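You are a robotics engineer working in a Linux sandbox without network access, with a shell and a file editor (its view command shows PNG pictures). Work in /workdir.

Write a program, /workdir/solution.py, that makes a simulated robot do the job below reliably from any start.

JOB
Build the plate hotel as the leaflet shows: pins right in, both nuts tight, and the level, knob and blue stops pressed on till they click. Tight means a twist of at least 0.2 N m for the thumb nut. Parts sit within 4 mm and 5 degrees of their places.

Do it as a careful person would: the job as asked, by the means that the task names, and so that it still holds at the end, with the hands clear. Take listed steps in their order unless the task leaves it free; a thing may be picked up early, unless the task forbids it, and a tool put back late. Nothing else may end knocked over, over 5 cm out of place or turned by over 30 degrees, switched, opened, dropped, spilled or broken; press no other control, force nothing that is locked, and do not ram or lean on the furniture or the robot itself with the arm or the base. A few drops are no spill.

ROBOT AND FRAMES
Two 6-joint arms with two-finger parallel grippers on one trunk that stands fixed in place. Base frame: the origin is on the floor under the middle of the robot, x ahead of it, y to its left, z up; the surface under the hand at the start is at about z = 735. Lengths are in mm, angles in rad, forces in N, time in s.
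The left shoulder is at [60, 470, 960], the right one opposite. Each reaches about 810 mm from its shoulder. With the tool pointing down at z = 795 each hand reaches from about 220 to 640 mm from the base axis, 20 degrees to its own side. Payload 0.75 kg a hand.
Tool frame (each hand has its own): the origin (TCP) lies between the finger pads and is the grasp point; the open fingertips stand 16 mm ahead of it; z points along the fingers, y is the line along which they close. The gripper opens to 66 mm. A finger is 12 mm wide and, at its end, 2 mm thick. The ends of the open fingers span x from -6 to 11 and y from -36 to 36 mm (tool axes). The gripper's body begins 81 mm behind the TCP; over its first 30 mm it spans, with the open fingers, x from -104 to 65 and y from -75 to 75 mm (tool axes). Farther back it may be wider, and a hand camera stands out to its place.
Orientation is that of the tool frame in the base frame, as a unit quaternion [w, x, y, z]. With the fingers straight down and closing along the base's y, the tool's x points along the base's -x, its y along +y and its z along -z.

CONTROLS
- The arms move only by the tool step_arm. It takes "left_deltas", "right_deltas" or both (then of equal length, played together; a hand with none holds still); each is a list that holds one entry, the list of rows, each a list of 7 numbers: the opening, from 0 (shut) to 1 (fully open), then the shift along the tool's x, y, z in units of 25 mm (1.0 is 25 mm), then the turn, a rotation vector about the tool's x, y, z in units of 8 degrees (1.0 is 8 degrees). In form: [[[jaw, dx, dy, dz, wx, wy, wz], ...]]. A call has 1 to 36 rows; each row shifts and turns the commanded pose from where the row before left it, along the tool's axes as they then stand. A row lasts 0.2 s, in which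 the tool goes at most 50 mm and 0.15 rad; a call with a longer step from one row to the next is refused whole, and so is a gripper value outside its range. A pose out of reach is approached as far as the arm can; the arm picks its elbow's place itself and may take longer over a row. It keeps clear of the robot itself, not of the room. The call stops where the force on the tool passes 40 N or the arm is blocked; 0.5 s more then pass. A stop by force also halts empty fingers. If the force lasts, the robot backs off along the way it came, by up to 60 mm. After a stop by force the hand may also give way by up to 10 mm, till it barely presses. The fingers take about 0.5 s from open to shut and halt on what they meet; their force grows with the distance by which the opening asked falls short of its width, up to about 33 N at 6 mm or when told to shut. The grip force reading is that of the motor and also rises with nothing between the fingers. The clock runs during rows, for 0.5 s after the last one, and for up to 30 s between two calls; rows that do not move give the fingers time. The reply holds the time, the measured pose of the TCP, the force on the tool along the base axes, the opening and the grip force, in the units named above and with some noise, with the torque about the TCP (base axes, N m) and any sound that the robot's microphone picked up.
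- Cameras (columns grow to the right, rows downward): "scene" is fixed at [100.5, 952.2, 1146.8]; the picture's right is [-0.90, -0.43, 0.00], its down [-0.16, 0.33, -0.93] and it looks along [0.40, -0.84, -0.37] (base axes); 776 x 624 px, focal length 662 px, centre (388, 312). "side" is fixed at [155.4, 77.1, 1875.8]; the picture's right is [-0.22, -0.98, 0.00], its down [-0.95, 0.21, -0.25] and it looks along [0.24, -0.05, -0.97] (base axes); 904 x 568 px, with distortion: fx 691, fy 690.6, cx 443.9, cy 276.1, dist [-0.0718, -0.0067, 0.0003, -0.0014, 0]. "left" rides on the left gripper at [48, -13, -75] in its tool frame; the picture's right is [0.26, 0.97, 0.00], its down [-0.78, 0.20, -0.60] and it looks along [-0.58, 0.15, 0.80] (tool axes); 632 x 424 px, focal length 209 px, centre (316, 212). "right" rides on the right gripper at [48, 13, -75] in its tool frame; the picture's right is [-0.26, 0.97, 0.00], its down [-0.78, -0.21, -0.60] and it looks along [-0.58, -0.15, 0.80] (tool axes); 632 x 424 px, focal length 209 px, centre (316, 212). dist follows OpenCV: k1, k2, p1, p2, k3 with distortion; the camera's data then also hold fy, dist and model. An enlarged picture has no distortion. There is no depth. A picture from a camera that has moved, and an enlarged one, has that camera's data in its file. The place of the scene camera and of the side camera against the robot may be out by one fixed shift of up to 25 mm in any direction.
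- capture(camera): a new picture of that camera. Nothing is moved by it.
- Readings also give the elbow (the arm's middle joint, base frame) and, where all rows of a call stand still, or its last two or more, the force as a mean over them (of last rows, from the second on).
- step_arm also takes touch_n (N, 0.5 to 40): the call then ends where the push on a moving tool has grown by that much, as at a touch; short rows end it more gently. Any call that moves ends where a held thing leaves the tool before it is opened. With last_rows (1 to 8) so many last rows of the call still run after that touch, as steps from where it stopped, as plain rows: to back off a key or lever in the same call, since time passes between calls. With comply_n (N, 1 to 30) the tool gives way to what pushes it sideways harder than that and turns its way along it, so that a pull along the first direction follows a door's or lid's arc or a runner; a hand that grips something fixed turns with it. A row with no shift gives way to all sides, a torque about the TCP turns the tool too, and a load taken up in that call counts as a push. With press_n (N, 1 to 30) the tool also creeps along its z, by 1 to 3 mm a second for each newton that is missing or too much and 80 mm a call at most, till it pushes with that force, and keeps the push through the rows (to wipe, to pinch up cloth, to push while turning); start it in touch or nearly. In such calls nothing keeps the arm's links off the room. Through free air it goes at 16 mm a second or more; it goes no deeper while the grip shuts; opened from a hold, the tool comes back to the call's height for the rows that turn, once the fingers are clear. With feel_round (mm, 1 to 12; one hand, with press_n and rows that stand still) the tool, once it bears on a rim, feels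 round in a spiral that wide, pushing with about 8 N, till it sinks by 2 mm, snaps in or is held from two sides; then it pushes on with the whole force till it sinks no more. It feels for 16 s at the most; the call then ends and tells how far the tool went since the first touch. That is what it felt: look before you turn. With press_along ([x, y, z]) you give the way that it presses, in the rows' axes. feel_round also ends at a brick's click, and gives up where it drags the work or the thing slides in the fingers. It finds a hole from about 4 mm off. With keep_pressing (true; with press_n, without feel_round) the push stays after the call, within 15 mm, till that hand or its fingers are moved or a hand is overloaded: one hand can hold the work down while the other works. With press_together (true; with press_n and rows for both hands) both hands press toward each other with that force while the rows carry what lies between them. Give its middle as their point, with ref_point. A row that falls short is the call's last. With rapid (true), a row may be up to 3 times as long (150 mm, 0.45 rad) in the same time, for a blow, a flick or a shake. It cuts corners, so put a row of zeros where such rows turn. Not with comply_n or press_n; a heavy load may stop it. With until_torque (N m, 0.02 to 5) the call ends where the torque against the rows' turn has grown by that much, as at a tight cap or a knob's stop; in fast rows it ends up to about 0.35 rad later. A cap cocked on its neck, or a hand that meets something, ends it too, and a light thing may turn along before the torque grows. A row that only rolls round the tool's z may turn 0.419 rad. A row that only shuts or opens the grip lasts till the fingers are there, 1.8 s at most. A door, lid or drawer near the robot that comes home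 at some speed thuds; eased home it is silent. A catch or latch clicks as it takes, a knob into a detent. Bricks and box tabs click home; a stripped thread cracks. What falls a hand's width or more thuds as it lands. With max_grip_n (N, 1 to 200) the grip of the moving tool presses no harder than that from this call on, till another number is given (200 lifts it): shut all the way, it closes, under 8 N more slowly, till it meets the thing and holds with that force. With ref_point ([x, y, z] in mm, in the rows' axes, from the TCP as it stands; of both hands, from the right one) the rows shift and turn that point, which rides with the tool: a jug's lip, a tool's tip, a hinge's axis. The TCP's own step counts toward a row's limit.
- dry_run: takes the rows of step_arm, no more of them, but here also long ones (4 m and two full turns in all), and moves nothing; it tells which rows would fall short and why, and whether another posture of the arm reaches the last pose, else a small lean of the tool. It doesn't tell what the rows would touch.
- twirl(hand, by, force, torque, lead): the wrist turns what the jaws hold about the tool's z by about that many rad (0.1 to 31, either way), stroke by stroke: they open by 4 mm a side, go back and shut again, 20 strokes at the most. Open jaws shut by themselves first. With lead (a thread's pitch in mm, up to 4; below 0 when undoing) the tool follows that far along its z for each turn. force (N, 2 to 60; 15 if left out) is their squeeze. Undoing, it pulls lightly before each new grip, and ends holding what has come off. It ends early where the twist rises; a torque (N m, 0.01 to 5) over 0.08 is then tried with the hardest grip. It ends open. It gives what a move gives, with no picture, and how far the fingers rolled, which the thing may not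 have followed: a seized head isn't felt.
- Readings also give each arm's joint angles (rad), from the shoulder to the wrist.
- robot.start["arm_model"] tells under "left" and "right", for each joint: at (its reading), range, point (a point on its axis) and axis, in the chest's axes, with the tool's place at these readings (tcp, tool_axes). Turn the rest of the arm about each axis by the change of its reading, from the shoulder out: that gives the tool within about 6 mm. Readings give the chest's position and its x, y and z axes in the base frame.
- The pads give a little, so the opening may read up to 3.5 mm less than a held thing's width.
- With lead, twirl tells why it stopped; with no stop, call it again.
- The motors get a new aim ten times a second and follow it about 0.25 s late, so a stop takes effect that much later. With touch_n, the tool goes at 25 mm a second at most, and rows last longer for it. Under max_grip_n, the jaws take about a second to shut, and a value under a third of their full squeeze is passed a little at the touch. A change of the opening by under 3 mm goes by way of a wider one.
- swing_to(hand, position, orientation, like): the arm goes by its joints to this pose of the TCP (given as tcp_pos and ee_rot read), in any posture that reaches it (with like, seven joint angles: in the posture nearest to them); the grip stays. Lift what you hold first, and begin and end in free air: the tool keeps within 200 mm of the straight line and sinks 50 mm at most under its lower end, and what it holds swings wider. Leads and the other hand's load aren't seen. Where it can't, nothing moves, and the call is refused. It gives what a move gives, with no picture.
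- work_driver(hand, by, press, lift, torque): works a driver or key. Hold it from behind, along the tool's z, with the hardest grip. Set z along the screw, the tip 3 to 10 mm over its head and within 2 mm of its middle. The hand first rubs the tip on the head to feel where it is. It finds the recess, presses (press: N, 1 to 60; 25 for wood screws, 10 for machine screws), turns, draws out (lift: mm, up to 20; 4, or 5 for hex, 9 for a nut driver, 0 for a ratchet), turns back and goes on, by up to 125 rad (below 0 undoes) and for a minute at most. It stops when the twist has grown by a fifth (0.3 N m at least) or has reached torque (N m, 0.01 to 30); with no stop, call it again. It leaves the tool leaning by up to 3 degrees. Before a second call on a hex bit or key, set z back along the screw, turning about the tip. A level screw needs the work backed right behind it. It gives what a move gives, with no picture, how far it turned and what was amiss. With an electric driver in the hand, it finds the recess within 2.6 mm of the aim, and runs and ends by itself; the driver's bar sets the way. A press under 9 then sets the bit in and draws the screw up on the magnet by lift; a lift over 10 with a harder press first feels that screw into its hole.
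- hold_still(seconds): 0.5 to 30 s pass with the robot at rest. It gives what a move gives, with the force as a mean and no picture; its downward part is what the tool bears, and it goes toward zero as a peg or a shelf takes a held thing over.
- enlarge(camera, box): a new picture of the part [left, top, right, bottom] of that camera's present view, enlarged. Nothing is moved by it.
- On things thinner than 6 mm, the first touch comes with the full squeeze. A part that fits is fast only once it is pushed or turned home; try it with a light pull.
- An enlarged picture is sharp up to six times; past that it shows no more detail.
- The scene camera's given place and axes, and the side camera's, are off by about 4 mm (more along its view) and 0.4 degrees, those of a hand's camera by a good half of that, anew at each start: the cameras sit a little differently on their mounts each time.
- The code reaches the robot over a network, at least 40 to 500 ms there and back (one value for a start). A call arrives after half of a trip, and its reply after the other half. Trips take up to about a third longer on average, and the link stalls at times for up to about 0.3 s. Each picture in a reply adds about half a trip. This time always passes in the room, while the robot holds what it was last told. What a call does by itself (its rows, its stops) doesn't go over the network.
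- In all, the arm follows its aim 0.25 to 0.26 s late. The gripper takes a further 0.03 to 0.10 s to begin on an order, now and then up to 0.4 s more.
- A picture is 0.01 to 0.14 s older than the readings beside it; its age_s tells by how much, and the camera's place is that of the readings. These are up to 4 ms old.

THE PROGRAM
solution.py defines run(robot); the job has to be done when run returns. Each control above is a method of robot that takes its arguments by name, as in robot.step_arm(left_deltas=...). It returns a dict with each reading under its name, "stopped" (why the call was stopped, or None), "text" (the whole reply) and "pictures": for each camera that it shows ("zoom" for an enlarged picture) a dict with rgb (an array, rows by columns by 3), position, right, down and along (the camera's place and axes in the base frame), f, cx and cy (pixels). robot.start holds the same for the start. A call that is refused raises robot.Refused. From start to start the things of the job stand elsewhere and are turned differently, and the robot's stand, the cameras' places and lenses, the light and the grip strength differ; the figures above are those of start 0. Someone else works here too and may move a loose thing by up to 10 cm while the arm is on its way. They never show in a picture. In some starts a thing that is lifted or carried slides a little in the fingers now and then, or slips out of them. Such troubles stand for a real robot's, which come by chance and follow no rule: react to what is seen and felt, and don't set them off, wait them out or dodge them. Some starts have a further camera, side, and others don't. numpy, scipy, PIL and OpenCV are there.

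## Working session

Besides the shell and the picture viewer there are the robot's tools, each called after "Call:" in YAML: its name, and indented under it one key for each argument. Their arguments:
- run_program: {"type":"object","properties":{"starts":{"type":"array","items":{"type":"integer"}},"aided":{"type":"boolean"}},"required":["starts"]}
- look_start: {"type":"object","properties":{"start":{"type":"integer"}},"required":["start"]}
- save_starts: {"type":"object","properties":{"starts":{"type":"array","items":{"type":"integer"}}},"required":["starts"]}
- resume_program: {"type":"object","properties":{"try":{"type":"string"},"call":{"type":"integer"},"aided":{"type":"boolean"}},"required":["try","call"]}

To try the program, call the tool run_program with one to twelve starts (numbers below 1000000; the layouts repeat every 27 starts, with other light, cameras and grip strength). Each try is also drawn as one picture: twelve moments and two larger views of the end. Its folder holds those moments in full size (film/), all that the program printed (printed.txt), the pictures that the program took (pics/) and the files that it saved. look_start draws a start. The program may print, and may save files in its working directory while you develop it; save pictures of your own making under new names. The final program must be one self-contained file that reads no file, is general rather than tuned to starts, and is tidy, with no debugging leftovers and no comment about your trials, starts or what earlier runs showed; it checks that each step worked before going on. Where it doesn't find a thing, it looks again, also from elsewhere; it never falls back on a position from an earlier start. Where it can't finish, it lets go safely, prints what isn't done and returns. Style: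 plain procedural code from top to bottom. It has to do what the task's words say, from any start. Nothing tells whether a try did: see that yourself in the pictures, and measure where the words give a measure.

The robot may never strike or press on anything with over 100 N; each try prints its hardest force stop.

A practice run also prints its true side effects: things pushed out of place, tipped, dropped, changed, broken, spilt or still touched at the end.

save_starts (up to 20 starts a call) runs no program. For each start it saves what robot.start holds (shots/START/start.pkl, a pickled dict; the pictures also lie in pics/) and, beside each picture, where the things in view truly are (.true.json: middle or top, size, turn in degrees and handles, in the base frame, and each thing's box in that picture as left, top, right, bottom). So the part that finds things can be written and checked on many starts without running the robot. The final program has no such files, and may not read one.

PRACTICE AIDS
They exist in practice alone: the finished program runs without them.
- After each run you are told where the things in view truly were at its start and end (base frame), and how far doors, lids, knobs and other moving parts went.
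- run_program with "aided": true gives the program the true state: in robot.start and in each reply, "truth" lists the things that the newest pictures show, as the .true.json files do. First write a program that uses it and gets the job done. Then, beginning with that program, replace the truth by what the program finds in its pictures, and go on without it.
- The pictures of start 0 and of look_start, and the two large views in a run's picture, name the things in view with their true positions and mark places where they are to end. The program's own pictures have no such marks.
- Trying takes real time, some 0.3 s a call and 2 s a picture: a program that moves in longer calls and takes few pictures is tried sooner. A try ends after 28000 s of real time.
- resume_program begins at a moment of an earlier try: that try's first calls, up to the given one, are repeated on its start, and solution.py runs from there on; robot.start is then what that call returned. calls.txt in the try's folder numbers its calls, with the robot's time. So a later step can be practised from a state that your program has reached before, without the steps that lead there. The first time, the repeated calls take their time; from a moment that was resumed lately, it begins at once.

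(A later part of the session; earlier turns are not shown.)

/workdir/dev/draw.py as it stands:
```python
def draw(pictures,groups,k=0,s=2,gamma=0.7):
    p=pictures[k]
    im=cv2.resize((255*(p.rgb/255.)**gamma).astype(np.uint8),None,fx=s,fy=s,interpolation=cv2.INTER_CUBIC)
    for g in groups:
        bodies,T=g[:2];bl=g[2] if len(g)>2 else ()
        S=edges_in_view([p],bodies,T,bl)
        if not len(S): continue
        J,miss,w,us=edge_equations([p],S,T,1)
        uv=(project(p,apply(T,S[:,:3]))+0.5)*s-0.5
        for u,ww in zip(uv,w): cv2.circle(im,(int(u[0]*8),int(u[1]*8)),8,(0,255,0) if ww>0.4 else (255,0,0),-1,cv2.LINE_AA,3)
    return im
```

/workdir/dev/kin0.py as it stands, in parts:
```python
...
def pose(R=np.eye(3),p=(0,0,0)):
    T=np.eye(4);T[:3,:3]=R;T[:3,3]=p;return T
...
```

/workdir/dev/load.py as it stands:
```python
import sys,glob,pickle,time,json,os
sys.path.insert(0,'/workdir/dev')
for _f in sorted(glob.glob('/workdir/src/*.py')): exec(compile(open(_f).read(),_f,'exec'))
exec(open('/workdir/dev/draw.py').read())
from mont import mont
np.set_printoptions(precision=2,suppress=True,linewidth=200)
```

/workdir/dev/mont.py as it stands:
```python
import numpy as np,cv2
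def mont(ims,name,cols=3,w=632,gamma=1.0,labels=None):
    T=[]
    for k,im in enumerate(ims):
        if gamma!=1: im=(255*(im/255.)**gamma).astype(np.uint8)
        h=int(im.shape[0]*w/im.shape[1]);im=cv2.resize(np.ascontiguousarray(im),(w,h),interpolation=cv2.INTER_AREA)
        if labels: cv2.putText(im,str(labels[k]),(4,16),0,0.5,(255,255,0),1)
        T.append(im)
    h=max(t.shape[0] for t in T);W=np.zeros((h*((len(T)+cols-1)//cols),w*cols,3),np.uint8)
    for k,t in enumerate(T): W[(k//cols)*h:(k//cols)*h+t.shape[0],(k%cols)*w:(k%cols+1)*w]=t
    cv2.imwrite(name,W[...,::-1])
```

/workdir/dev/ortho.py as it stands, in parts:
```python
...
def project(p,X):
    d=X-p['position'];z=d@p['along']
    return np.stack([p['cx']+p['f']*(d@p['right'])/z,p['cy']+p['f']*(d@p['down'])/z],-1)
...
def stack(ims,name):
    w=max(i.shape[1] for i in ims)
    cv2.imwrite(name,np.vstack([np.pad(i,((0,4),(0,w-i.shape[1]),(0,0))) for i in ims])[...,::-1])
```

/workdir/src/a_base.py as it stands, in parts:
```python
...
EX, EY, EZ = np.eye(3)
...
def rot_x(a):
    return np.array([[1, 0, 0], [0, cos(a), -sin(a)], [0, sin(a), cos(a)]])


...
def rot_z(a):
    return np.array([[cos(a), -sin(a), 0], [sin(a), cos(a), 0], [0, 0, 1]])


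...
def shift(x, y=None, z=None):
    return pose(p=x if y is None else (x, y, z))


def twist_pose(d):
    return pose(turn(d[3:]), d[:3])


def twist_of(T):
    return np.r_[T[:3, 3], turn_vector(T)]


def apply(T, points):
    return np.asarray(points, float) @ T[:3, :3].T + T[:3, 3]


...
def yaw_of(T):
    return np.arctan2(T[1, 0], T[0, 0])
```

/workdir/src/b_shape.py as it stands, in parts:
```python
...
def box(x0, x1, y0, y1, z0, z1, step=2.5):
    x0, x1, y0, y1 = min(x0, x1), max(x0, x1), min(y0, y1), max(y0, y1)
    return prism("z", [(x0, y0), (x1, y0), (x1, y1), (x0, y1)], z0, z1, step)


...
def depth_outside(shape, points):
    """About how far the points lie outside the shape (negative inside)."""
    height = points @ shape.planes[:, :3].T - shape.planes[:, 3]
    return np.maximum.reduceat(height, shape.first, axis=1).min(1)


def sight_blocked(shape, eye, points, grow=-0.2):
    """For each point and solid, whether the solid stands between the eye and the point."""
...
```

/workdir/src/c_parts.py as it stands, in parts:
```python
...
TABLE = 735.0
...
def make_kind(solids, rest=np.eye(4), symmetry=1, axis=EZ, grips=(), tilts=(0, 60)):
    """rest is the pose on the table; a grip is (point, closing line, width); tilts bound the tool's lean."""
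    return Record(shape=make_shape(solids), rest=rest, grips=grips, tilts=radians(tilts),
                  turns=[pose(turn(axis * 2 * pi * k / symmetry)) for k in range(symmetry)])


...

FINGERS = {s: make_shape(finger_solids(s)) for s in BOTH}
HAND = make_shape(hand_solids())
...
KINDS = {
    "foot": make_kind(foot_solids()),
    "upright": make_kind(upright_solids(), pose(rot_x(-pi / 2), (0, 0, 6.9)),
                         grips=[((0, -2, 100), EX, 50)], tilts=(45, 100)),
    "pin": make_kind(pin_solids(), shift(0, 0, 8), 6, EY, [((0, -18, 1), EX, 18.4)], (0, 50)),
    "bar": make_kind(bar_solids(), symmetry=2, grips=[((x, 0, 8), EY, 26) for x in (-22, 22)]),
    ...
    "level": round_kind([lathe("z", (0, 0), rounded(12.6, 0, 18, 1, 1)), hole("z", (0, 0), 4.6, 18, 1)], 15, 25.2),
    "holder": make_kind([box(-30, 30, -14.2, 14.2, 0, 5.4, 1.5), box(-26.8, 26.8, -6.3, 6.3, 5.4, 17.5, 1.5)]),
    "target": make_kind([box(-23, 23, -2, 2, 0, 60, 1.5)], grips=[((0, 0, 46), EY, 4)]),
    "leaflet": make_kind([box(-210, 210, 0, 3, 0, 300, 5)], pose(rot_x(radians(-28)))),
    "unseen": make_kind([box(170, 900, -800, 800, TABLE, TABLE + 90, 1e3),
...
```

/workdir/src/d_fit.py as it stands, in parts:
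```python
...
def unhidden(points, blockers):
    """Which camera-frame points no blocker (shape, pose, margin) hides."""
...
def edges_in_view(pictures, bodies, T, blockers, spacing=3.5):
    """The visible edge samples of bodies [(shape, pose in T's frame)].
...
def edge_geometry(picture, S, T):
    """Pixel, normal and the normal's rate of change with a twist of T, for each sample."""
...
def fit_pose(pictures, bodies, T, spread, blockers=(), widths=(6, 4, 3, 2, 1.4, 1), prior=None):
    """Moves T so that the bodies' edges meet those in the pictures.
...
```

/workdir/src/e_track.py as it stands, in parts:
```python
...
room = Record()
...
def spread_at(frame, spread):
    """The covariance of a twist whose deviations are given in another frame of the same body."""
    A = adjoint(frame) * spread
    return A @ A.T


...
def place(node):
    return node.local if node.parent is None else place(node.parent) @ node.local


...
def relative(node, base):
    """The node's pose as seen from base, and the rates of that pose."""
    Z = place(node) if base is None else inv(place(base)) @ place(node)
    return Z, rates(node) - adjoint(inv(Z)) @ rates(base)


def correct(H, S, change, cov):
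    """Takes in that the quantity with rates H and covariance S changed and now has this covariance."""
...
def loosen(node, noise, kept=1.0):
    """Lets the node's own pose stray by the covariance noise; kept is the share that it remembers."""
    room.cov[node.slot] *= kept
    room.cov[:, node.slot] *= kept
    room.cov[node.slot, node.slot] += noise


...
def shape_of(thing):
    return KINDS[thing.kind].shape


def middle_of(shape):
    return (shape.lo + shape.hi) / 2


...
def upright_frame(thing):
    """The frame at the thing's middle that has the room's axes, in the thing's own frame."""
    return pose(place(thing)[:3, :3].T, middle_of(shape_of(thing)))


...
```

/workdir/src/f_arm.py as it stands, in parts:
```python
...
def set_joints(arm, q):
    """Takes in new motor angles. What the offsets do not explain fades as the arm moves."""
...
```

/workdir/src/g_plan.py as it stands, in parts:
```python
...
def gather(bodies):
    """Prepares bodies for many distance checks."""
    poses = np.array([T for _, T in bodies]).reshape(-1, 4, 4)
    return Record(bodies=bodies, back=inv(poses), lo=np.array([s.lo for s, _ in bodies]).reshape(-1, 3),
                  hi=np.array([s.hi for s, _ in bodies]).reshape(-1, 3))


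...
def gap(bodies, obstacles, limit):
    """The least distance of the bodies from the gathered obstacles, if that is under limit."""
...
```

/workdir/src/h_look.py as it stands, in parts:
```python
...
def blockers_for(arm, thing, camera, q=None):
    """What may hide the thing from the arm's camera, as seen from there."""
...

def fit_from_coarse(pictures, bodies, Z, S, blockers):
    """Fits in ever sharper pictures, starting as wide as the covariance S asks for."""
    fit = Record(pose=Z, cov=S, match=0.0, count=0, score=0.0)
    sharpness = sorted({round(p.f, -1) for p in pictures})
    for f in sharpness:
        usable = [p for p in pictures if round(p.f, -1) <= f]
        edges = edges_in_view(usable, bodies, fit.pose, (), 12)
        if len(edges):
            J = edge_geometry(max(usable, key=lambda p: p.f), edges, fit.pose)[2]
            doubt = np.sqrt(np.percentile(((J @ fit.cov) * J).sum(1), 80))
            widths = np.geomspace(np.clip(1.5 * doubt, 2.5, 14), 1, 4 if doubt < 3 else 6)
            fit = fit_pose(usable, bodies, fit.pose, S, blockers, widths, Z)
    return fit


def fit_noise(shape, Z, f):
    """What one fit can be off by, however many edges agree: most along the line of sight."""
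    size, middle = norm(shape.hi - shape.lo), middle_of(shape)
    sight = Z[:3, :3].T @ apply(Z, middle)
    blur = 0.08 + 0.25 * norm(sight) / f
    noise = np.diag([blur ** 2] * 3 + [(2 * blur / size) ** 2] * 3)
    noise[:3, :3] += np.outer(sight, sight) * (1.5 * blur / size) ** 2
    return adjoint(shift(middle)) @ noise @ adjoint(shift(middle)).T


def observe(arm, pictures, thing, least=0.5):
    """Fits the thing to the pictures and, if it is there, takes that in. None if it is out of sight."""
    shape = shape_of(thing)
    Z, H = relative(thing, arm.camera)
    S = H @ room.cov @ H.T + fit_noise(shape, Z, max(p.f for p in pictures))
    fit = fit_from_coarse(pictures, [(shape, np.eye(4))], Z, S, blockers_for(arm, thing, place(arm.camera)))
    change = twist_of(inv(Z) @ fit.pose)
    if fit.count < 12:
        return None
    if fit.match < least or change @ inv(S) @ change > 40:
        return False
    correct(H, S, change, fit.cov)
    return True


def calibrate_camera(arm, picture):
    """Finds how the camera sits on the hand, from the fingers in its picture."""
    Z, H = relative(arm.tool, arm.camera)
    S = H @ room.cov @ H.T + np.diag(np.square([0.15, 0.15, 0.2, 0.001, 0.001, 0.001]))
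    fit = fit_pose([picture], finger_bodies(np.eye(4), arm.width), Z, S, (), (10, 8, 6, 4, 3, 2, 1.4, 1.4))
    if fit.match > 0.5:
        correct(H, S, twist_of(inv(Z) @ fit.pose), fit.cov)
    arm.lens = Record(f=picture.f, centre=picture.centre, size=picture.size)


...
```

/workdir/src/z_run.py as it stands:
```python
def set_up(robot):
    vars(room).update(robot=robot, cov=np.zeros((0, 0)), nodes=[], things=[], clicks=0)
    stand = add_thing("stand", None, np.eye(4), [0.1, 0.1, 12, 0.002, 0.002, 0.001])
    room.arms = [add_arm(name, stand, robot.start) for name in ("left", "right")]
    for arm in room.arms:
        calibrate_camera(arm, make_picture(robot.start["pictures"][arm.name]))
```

View /workdir/v/a.png

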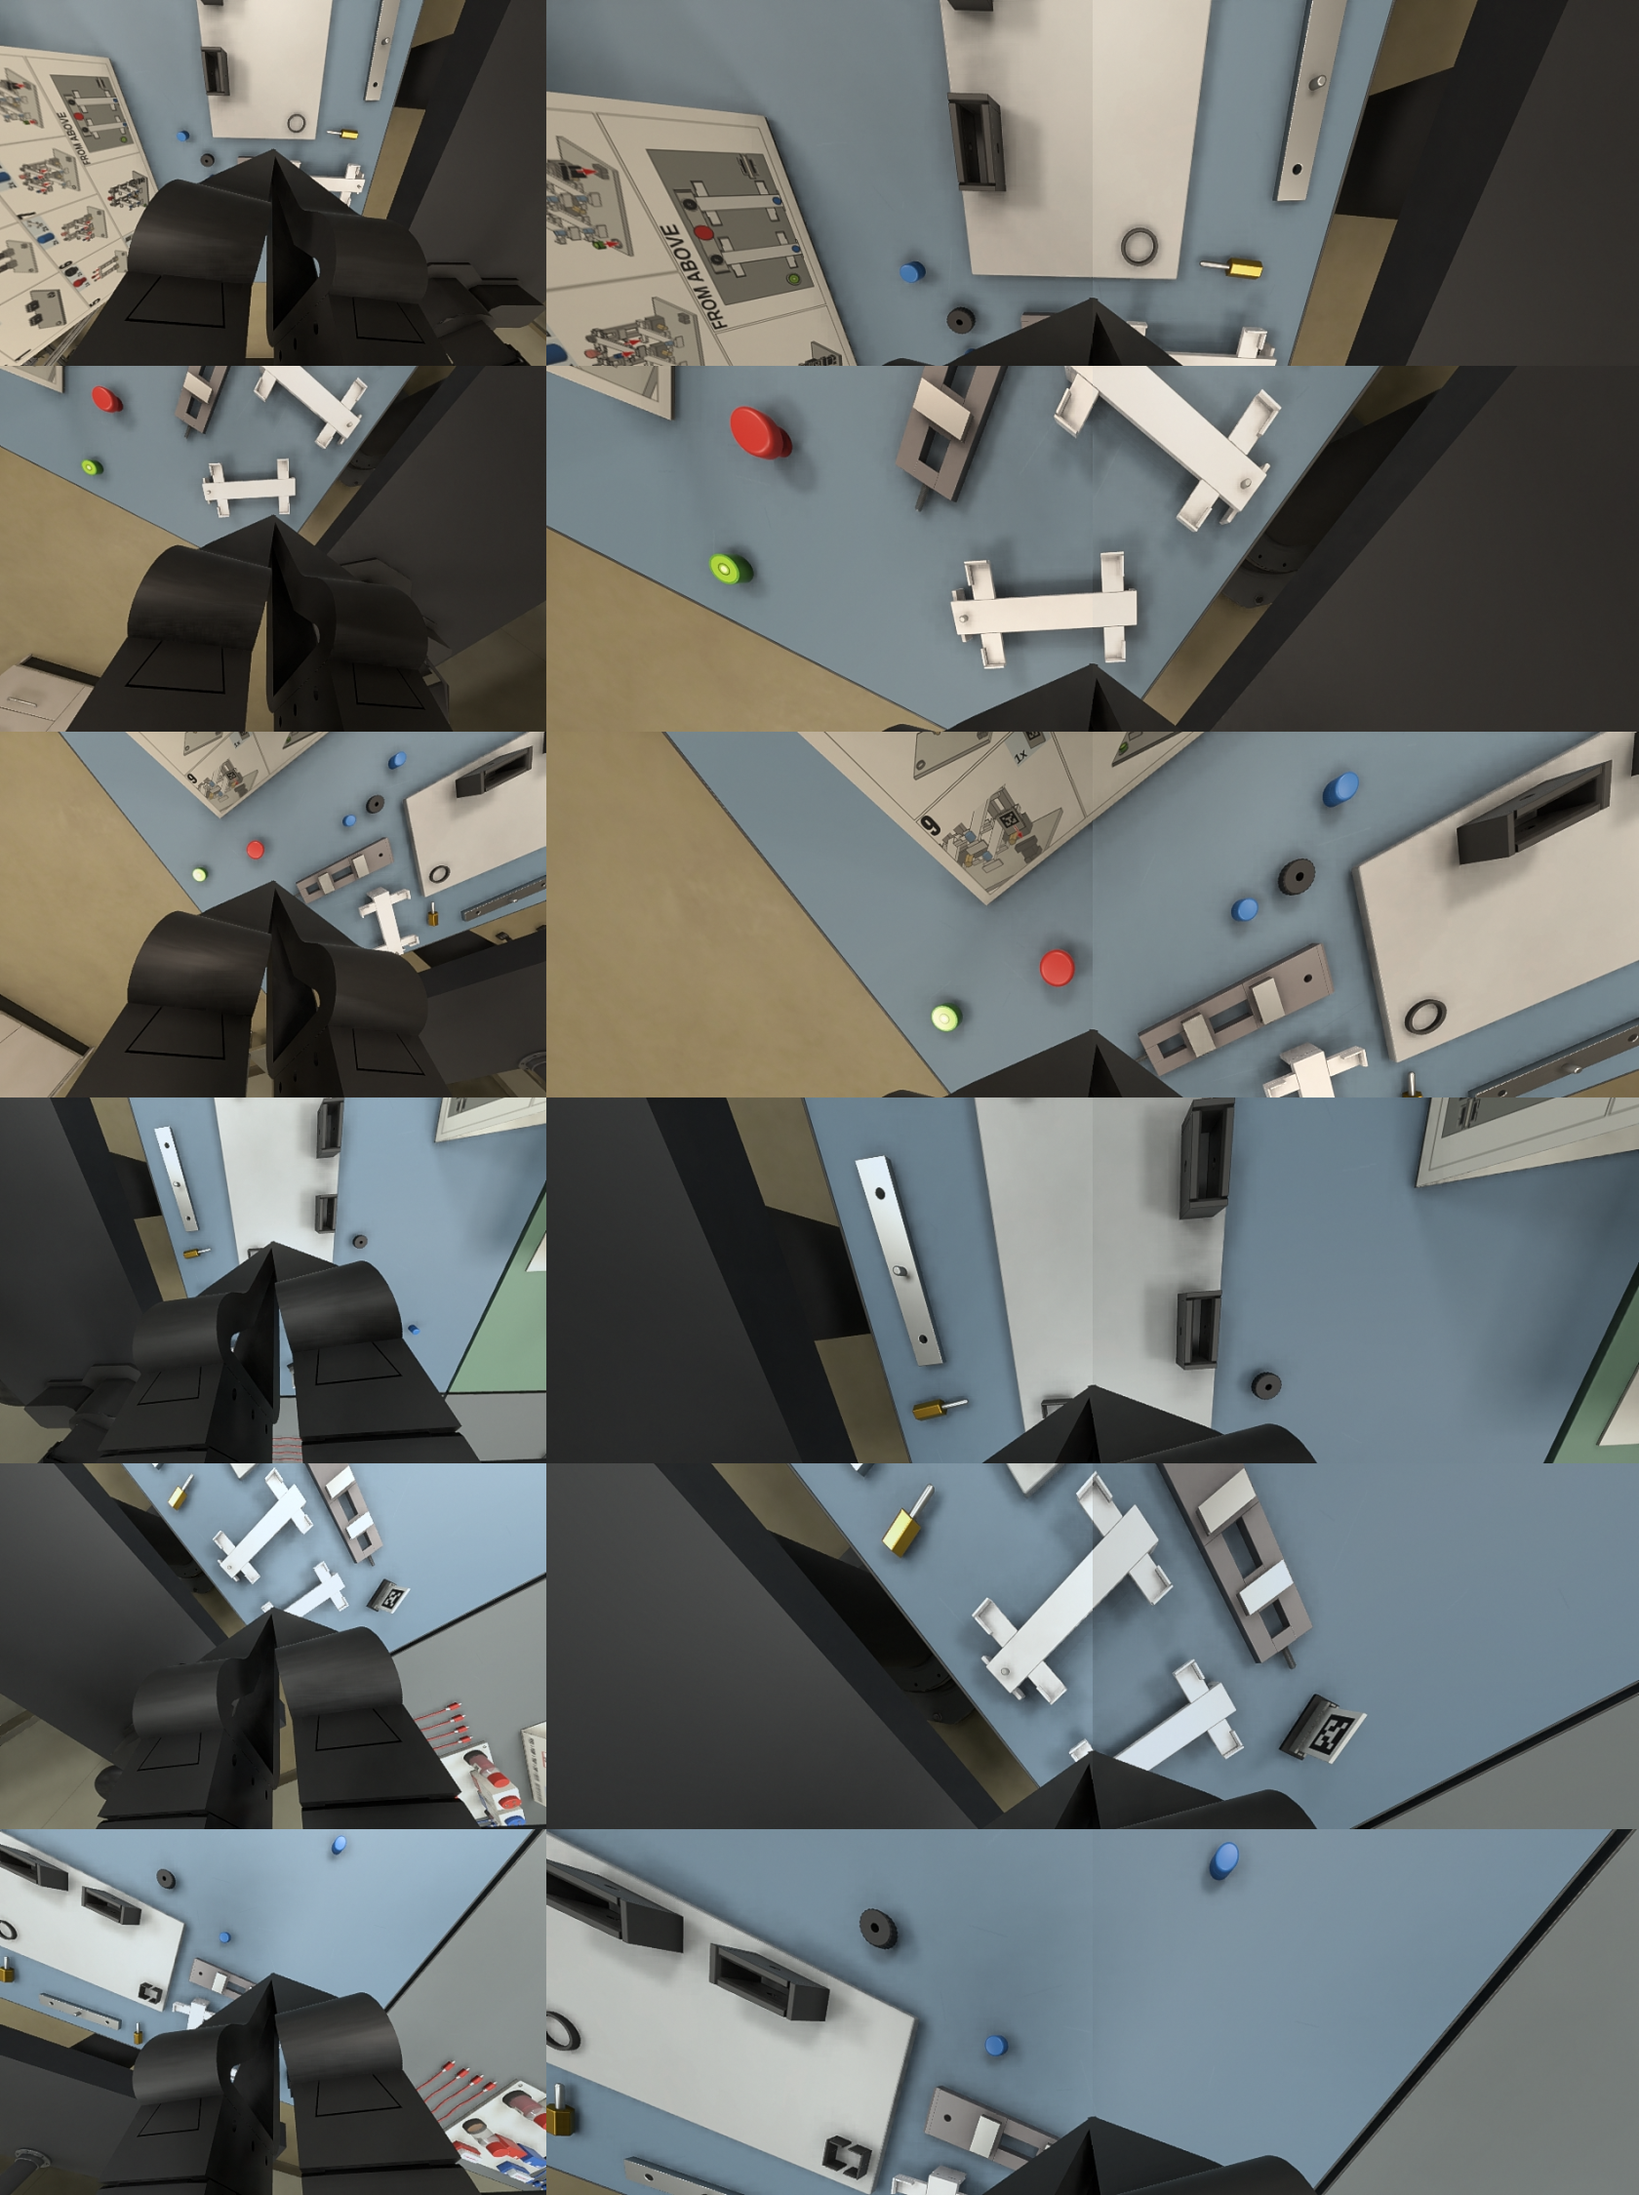

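```bash
cd /workdir && python - <<'EOF'
exec(open('dev/load.py').read())
ims=[]
for s in (3,5):
    st=pickle.load(open(f'shots/{s}/start.pkl','rb'))
    ims+=[st['pictures'][c]['rgb'] for c in ('scene','side')]
W=np.zeros((1248,1680,3),np.uint8)
for k,im in enumerate(ims): W[(k//2)*624:(k//2)*624+im.shape[0],(k%2)*776:(k%2)*776+im.shape[1]]=im
cv2.imwrite('v/a.png',W[...,::-1])
EOF
```

```text
(no output)
```

View /workdir/v/a.png

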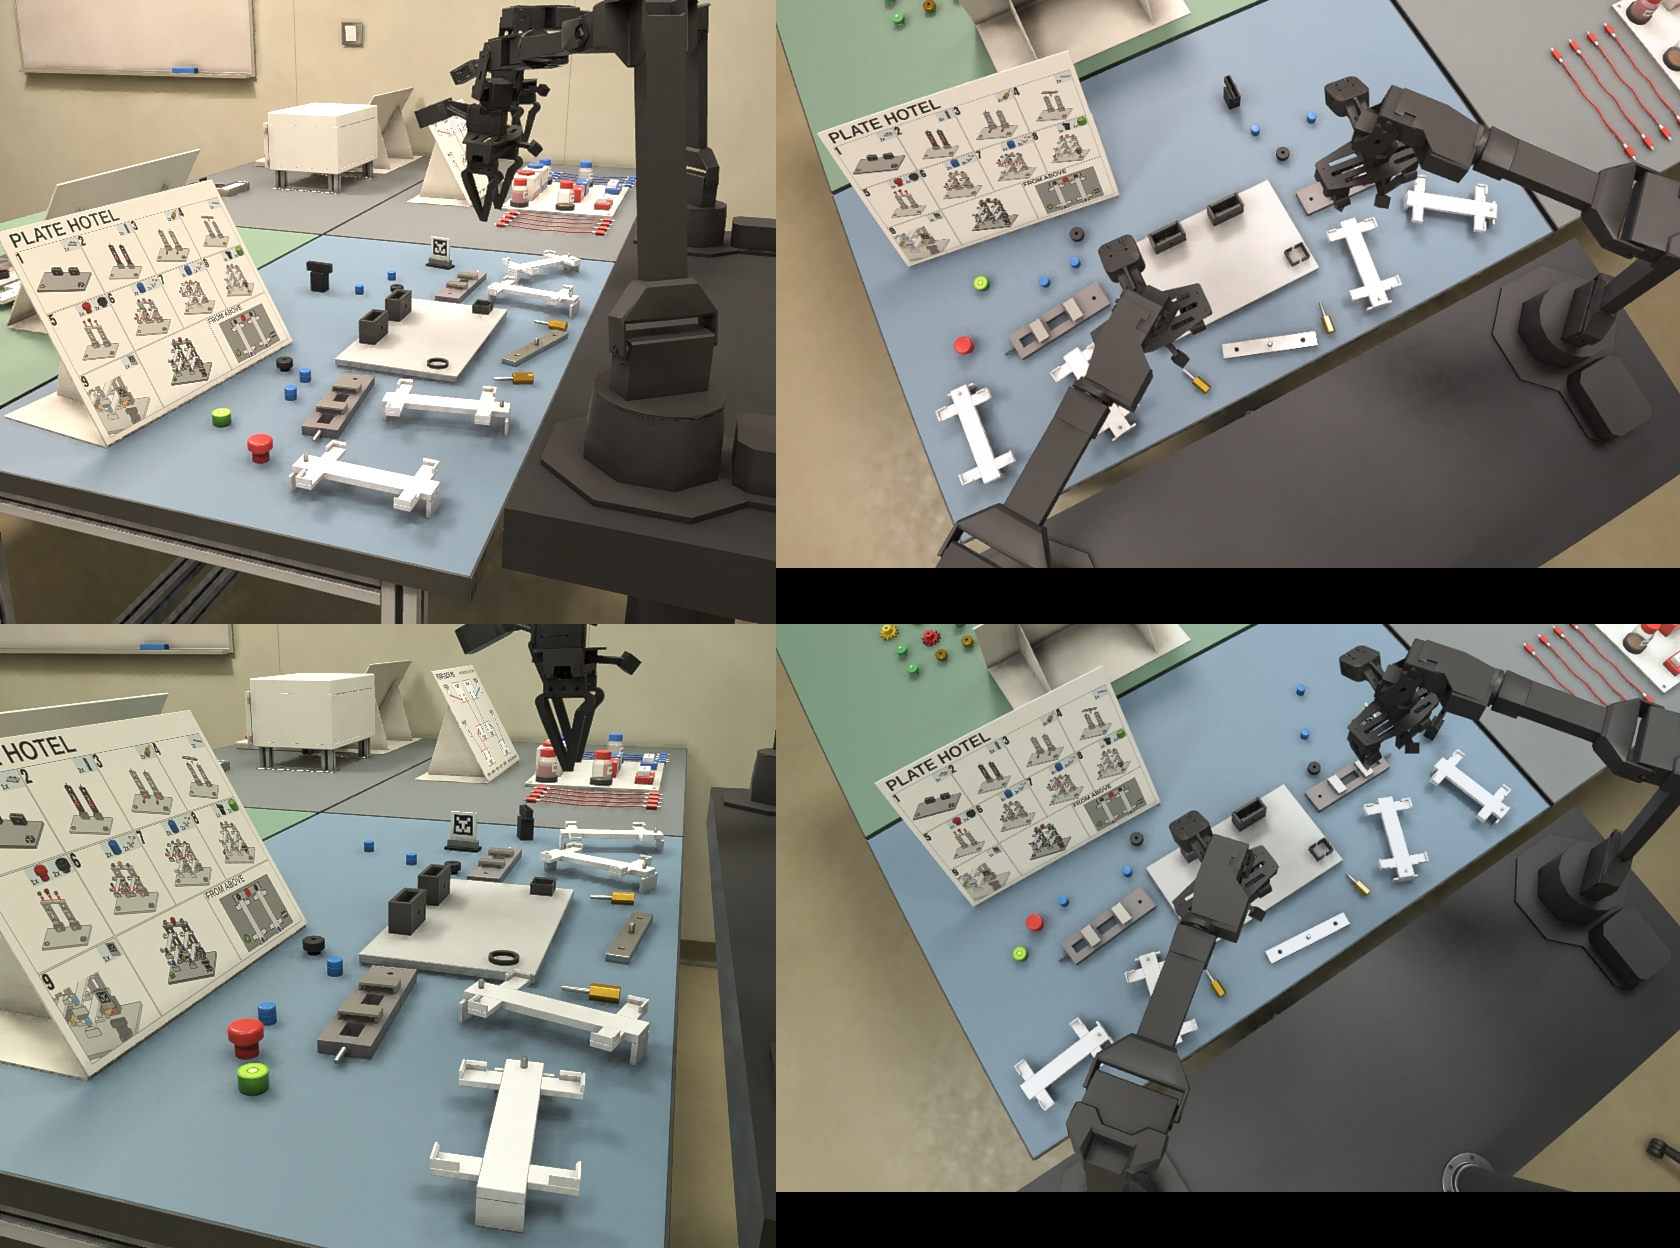

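```bash
cd /workdir && python - <<'EOF'
exec(open('dev/load.py').read())
from scipy.optimize import least_squares
def proj(p,X):
    R=np.array([p['right'],p['down'],p['along']]);C=(X-p['position'])@R.T;u=C[:2]/C[2]
    if 'dist' in p: r2=u@u;u=u*(1+p['dist'][0]*r2+p['dist'][1]*r2**2)
    return u*p['f']+[p['cx'],p['cy']]
for s,obs in((3,[('scene',-1,0,108,445),('scene',1,0,290,345),('scene',1,1,212,180),('side',-1,0,133,266),('side',1,0,343,196),('side',1,1,293,51),('side',-1,1,42,132)]),
   (5,[('scene',-1,0,89,1079-624),('scene',1,0,306,928-624),('scene',1,1,191,711-624),('side',-1,0,976-776,906-624),('side',1,0,1160-776,804-624),('side',1,1,1102-776,666-624),('side',-1,1,875-776,782-624)])):
    P=pickle.load(open(f'shots/{s}/start.pkl','rb'))['pictures']
    def res(x): return np.r_[np.concatenate([proj(P[c],apply(pose(rot_z(x[2])@rot_x(x[3]),(x[0],x[1],735+x[6])),(a*x[4],0,b*x[5])))-(u,v) for c,a,b,u,v in obs]),x[6]/10]
    r=least_squares(res,[680,280,-1.57,-0.5,210,300,0]);print(r.x,np.degrees(r.x[3]),r.fun)
EOF
```

```text
[671.12 267.63  -1.7   -0.51 208.42 304.12  -3.31] -29.19143484657873 [-1.44  1.38  0.5  -2.44 -1.58 -1.54  1.16  0.24  0.2   0.7   0.01  0.89  1.43  0.51 -0.33]
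[648.01 241.97  -1.61  -0.51 206.68 304.3    7.9 ] -29.300824008638347 [-1.38 -0.57 -0.98  0.02 -2.88 -1.82  0.38  1.97  2.13  1.88  2.59  1.09  2.41  0.84  0.79]
```

```bash
cd /workdir && python - <<'EOF'
p='src/c_parts.py';s=open(p).read()
s=s.replace('''box(-210, 210, 0, 3, 0, 300, 5)], pose(rot_x(radians(-28)))''','''box(-209, 209, 0, 3, 0, 304, 5)], pose(rot_x(radians(-29.5)), (0, 0, 2))''')
s=s.replace('''    "holder": make_kind([box(-30, 30, -14.2, 14.2, 0, 5.4, 1.5), box(-26.8, 26.8, -6.3, 6.3, 5.4, 17.5, 1.5)]),
''','''    "holder": make_kind(HOLDER),
    "holder with target": make_kind(HOLDER + [box(-23, 23, -2, 2, 17.5, 66, 1.5)], symmetry=2),
''')
s=s.replace('''FINGERS = {''','''HOLDER = [box(-30, 30, -14.2, 14.2, 0, 5.4, 1.5), box(-26.8, 26.8, -6.3, 6.3, 5.4, 17.5, 1.5)]
FINGERS = {''')
open(p,'w').write(s)

p='src/h_look.py';s=open(p).read()
a=s.index('def fit_from_coarse');b=s.index('def fit_noise')
s=s[:a]+'''def fit_from_coarse(pictures, shape, Z, S, blockers, slack):
    """Fits in ever sharper pictures, starting as wide as the covariance S asks for, up to slack mm."""
    fit, bodies = Record(pose=Z, cov=S, match=0.0, count=0, score=0.0), [(shape, np.eye(4))]
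    sharpest = max(p.f for p in pictures)
    for usable in [p for p in pictures if p.f < 0.4 * sharpest], pictures:
        edges = edges_in_view(usable, bodies, fit.pose, (), 12)
        if len(edges):
            picture = max(usable, key=lambda p: p.f)
            J = edge_geometry(picture, edges, fit.pose)[2]
            doubt = 1.5 * np.sqrt(np.percentile(((J @ fit.cov) * J).sum(1), 80))
            first = np.clip(min(doubt, slack * np.median(norm(J[:, :3], axis=1))), 2.5, 14)
            fit = fit_pose(usable, bodies, fit.pose, S, blockers, np.geomspace(first, 1, 4 if first < 5 else 6), Z)
    return fit


'''+s[b:]
a=s.index('def observe');b=s.index('def calibrate_camera')
s=s[:a]+'''def fit_thing(arm, pictures, thing, slack=10):
    """Fits the thing to the pictures, near where it is believed to be."""
    shape = shape_of(thing)
    Z, H = relative(thing, arm.camera)
    S = H @ room.cov @ H.T + fit_noise(shape, Z, max(p.f for p in pictures))
    fit = fit_from_coarse(pictures, shape, Z, S, blockers_for(arm, thing, place(arm.camera)), slack)
    fit.H, fit.S, fit.change = H, S, twist_of(inv(Z) @ fit.pose)
    fit.surprise = fit.change @ inv(S) @ fit.change
    return fit


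def observe(arm, pictures, thing, least=0.55):
    """Whether the thing is where it is believed to be; if so, that is taken in. None if out of sight."""
    fit = fit_thing(arm, pictures, thing)
    if fit.count < 12:
        return None
    if fit.match < least or fit.surprise > 40:
        return False
    correct(fit.H, fit.S, fit.change, fit.cov)
    return True


'''+s[b:]
open(p,'w').write(s)
EOF
cat > src/i_find.py <<'EOF'
# ---------------------------------------------------------------- finding things on the table

KIT = {"foot": (1, "solid"), "leaflet": (1, "solid"), "nest": (4, "solid"), "upright": (2, "solid"),
       "bar": (1, "solid"), "holder with target": (1, "solid"), "knob": (1, "red"), "level": (1, "green"),
       "pin": (2, "yellow"), "stop": (4, "blue"), "post": (1, "dark"), "nut": (2, "dark")}
ON_TABLE = np.array([0, 0, 0.3, 0.003, 0.003, 0])


def ramp(value, lo, hi):
    return np.clip((value - lo) / (hi - lo), 0, 1)


def table_points(arm, uv):
    """Where the rays through these pixels meet the table's plane; far away for those that miss it."""
    camera = place(arm.camera)
    rays = np.c_[(uv - arm.lens.centre) / arm.lens.f, np.ones(len(uv))] @ camera[:3, :3].T
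    return camera[:3, 3] + rays * (camera[2, 3] - TABLE) / np.maximum(-rays[:, 2:], 0.05)


def colour_maps(arm, picture):
    """How well each pixel of a whole picture fits each class of colour, judged against the table's."""
    camera, (width, height) = place(arm.camera), picture.size
    uv = np.stack(np.meshgrid(np.arange(1.5, width, 4), np.arange(1.5, height, 4)), -1)
    points = table_points(arm, uv.reshape(-1, 2))
    free = unhidden(apply(inv(camera), points + 2 * EZ), blockers_for(arm, None, camera)).reshape(uv.shape[:2])
    bench = (np.abs(points[:, :2] - (530, 0)) < (380, 650)).all(1).reshape(free.shape)
    free, bench = [cv2.resize(m.astype(np.uint8), (int(width), int(height))) > 0 for m in (free, free & bench)]
    red, green, blue = np.moveaxis(picture.tone, 2, 0)
    light, warm, fresh = (red + green + blue) / 3, red - blue, green - (red + blue) / 2
    if bench.sum() < 500:
        return None
    bluish = bench & (warm < np.percentile(warm[bench], 10) + 0.1)
    warm, fresh = warm - np.median(warm[bluish]), fresh - np.median(fresh[bluish])
    plain = (bench & (np.abs(warm) < 0.1)).astype(np.float32)
    total, weight = [cv2.blur(m, (121, 121)) for m in (plain * light, plain)]
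    light = light - (total + 0.02 * np.median(light[bluish])) / (weight + 0.02)
    table = ramp(np.abs(warm), 0.2, 0.1) * ramp(light, 0.35, 0.2) * ramp(light, -0.9, -0.6)
    return Record(free=free.astype(np.float32), table=table, solid=1 - table,
                  dark=ramp(light, -0.25, -0.55) * ramp(warm, 0, 0.12) * ramp(warm, 0.8, 0.6),
                  blue=ramp(warm, -0.12, -0.35), red=ramp(warm, 0.6, 0.9) * ramp(fresh, -0.1, -0.25),
                  green=ramp(warm, 0.3, 0.6) * ramp(fresh, 0.12, 0.28),
                  yellow=ramp(warm, 0.55, 0.9) * ramp(fresh, -0.12, 0) * ramp(fresh - 0.4 * warm, 0, -0.1))


def probes_of(kind, rest):
    """Points inside a resting thing, and points beside it where the table shows."""
    shape, back = KINDS[kind].shape, inv(rest)
    margin = np.clip(norm(shape.hi - shape.lo) / 30, 5, 12)
    points = np.random.RandomState(0).uniform(shape.lo - 2 * margin, shape.hi + 2 * margin, (8000, 3))
    depth, points = depth_outside(shape, points), apply(rest, points)
    beside = points[(depth > margin) & (depth < 1.5 * margin) & (points[:, 2] > 0)]
    covered = sight_blocked(shape, apply(back, 1e4 * EZ), apply(back, beside * (1, 1, 0)), 0.8 * margin).any(1)
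    return points[depth < -1][:40], beside[~covered][:40]


def map_values(arm, image, points):
    """The image's values at points in the room; zero outside it."""
    uv = project(arm.lens, apply(inv(place(arm.camera)), points)).astype(np.float32)
    flat = uv.reshape(-1, uv.shape[-2], 2)
    found = [cv2.remap(image, flat[k:k + 30000], None, cv2.INTER_NEAREST) for k in range(0, len(flat), 30000)]
    return np.vstack(found).reshape(uv.shape[:-1])


def likely_poses(arm, maps, kind, rest, near, count):
    """The resting poses (with a score) whose probes best fit the colours; near is (x, y, radius)."""
    inside, beside = probes_of(kind, rest)
    size = norm(inside[:, :2], axis=1).max()
    step = np.clip(size / 20, 2.5, 8)
    grid = np.stack(np.meshgrid(*[np.arange(c - near[2], c + near[2], step) for c in near[:2]], [TABLE]), -1)
    grid = grid.reshape(-1, 3)
    grid = grid[(grid[:, 0] > 170) & (grid[:, 0] < 900) & (np.abs(grid[:, 1]) < 750)]
    colour = getattr(maps, KIT[kind][1]).astype(np.float32)
    if kind != "leaflet" and len(grid):
        grid = grid[map_values(arm, colour * maps.free, (grid + inside[:, 2].mean() * EZ)[:, None])[:, 0] > 0.4]
    if not len(grid):
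        return []
    turns = [0] if len(KINDS[kind].turns) > 6 else np.arange(0, 2 * pi, np.clip(2.5 * step / size, 0.1, 0.35))
    if kind == "leaflet":
        turns = np.arange(-2, -1.1, 0.05)
    scores = np.ones((len(turns), len(grid)))
    for image, probes in (colour, inside), (maps.table.astype(np.float32), beside):
        image = (image - 0.6) * maps.free
        scores *= [0.6 + map_values(arm, image, grid[:, None] + probes @ rot_z(a).T).mean(1) for a in turns]
    found = []
    while len(found) < count and scores.max() > 0.4:
        a, k = np.unravel_index(scores.argmax(), scores.shape)
        found.append((pose(rot_z(turns[a]), grid[k]), scores[a, k]))
        scores[:, norm(grid - grid[k], axis=1) < 20 + size / 3] = 0
    return found


def set_on_table(thing, T, doubt):
    """Believes the thing to rest at T, give or take doubt in mm and a hundredth of that in rad."""
    thing.parent, thing.local = None, T
    spread = np.maximum(ON_TABLE, np.array([1, 1, 0, 0, 0, 0.01]) * doubt)
    loosen(thing, spread_at(upright_frame(thing), spread), 0)


def share_in_view(arm, maps, kind, rest, T):
    return map_values(arm, maps.free, apply(T @ inv(rest), probes_of(kind, rest)[1])[None]).mean()


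def find_in_view(arm, pictures, maps, thing, near=(530, 0, 750)):
    """Looks for a missing thing in these pictures, the first of them a whole one."""
    kind, best = thing.kind, None
    rest, whole = KINDS[kind].rest, {"foot": 0.6, "leaflet": 0.2}.get(kind, 0.95)
    flips = {"post": 4, "holder with target": 4}.get(kind, 1 if len(KINDS[kind].turns) in (2, 24) else 2)
    obstacles = gather([(shape_of(t), place(t)) for t in room.things if t.kind != "unseen"])
    for spot, score in likely_poses(arm, maps, kind, rest, near, 3):
        for flip in range(1 if kind == "leaflet" else flips):
            guess = spot @ pose(rot_z(flip * (pi if flips == 2 else pi / 4))) @ rest
            if flips == 2:
                middle = apply(rest, middle_of(shape_of(thing))) * (1, 1, 0) * (kind == "upright")
                guess = spot @ shift(middle) @ pose(rot_z(flip * pi)) @ shift(-middle) @ rest
            set_on_table(thing, guess, 30)
            fit = fit_thing(arm, pictures, thing, np.clip(norm(shape_of(thing).hi) / 20, 3, 10))
            T = guess @ twist_pose(fit.change)
            print(kind, spot[:2, 3], round(yaw_of(spot), 2), round(score, 2), flip, round(fit.match, 2), fit.count, round(fit.score), round(fit.surprise, 1), round(share_in_view(arm, maps, kind, rest, T), 2))
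            if (fit.match > 0.7 and fit.count > 15 and share_in_view(arm, maps, kind, rest, T) >= whole
                    and gap([(shape_of(thing), T)], obstacles, 0) > -4
                    and (best is None or fit.match * fit.score > best[1].match * best[1].score)):
                best = guess, fit
    if best is None:
        return False
    set_on_table(thing, best[0], 30)
    correct(best[1].H, best[1].S, best[1].change, best[1].cov)
    room.missing.remove(thing)
    room.things.append(thing)
    return True
EOF
cat > dev/t_col.py <<'EOF'
exec(open('dev/load.py').read())
def boot(st):
    set_up(Record(start=st))
def load_view(o):
    name,qs,ws,pics=o
    for a,q,w in zip(room.arms,qs,ws): set_joints(a,q);a.width=w
    for p in pics: p.tone=np.log(cv2.GaussianBlur(p.rgb.astype(np.float32), (0, 0), 0.7) + 25)
    return [a for a in room.arms if a.name==name][0],pics
if __name__=='__main__':
    ims=[]
    for s in (3,7,20):
        st,out=pickle.load(open(f'data/survey{s}.pkl','rb'));boot(st)
        for k in(2,3,4):
            arm,pics=load_view(out[k]);t=time.time();m=colour_maps(arm,pics[0]);print(time.time()-t)
            v=m.table[...,None]*[90,90,90]+m.dark[...,None]*[120,0,160]+m.blue[...,None]*[0,0,255]+m.red[...,None]*[255,0,0]+m.green[...,None]*[0,255,0]+m.yellow[...,None]*[255,255,0]
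            v=np.clip(v,0,255)*(0.5+0.5*m.free[...,None])
            ims.append(np.vstack([pics[0].rgb[:260],v.astype(np.uint8)[:260]]))
    mont(ims,'v/a.png',cols=3,w=600)
EOF
python dev/t_col.py
```

```text
0.04773139953613281
0.05324745178222656
0.04988408088684082
0.04442787170410156
0.04140496253967285
0.041550636291503906
0.04176592826843262
0.04332327842712402
0.04154825210571289
```

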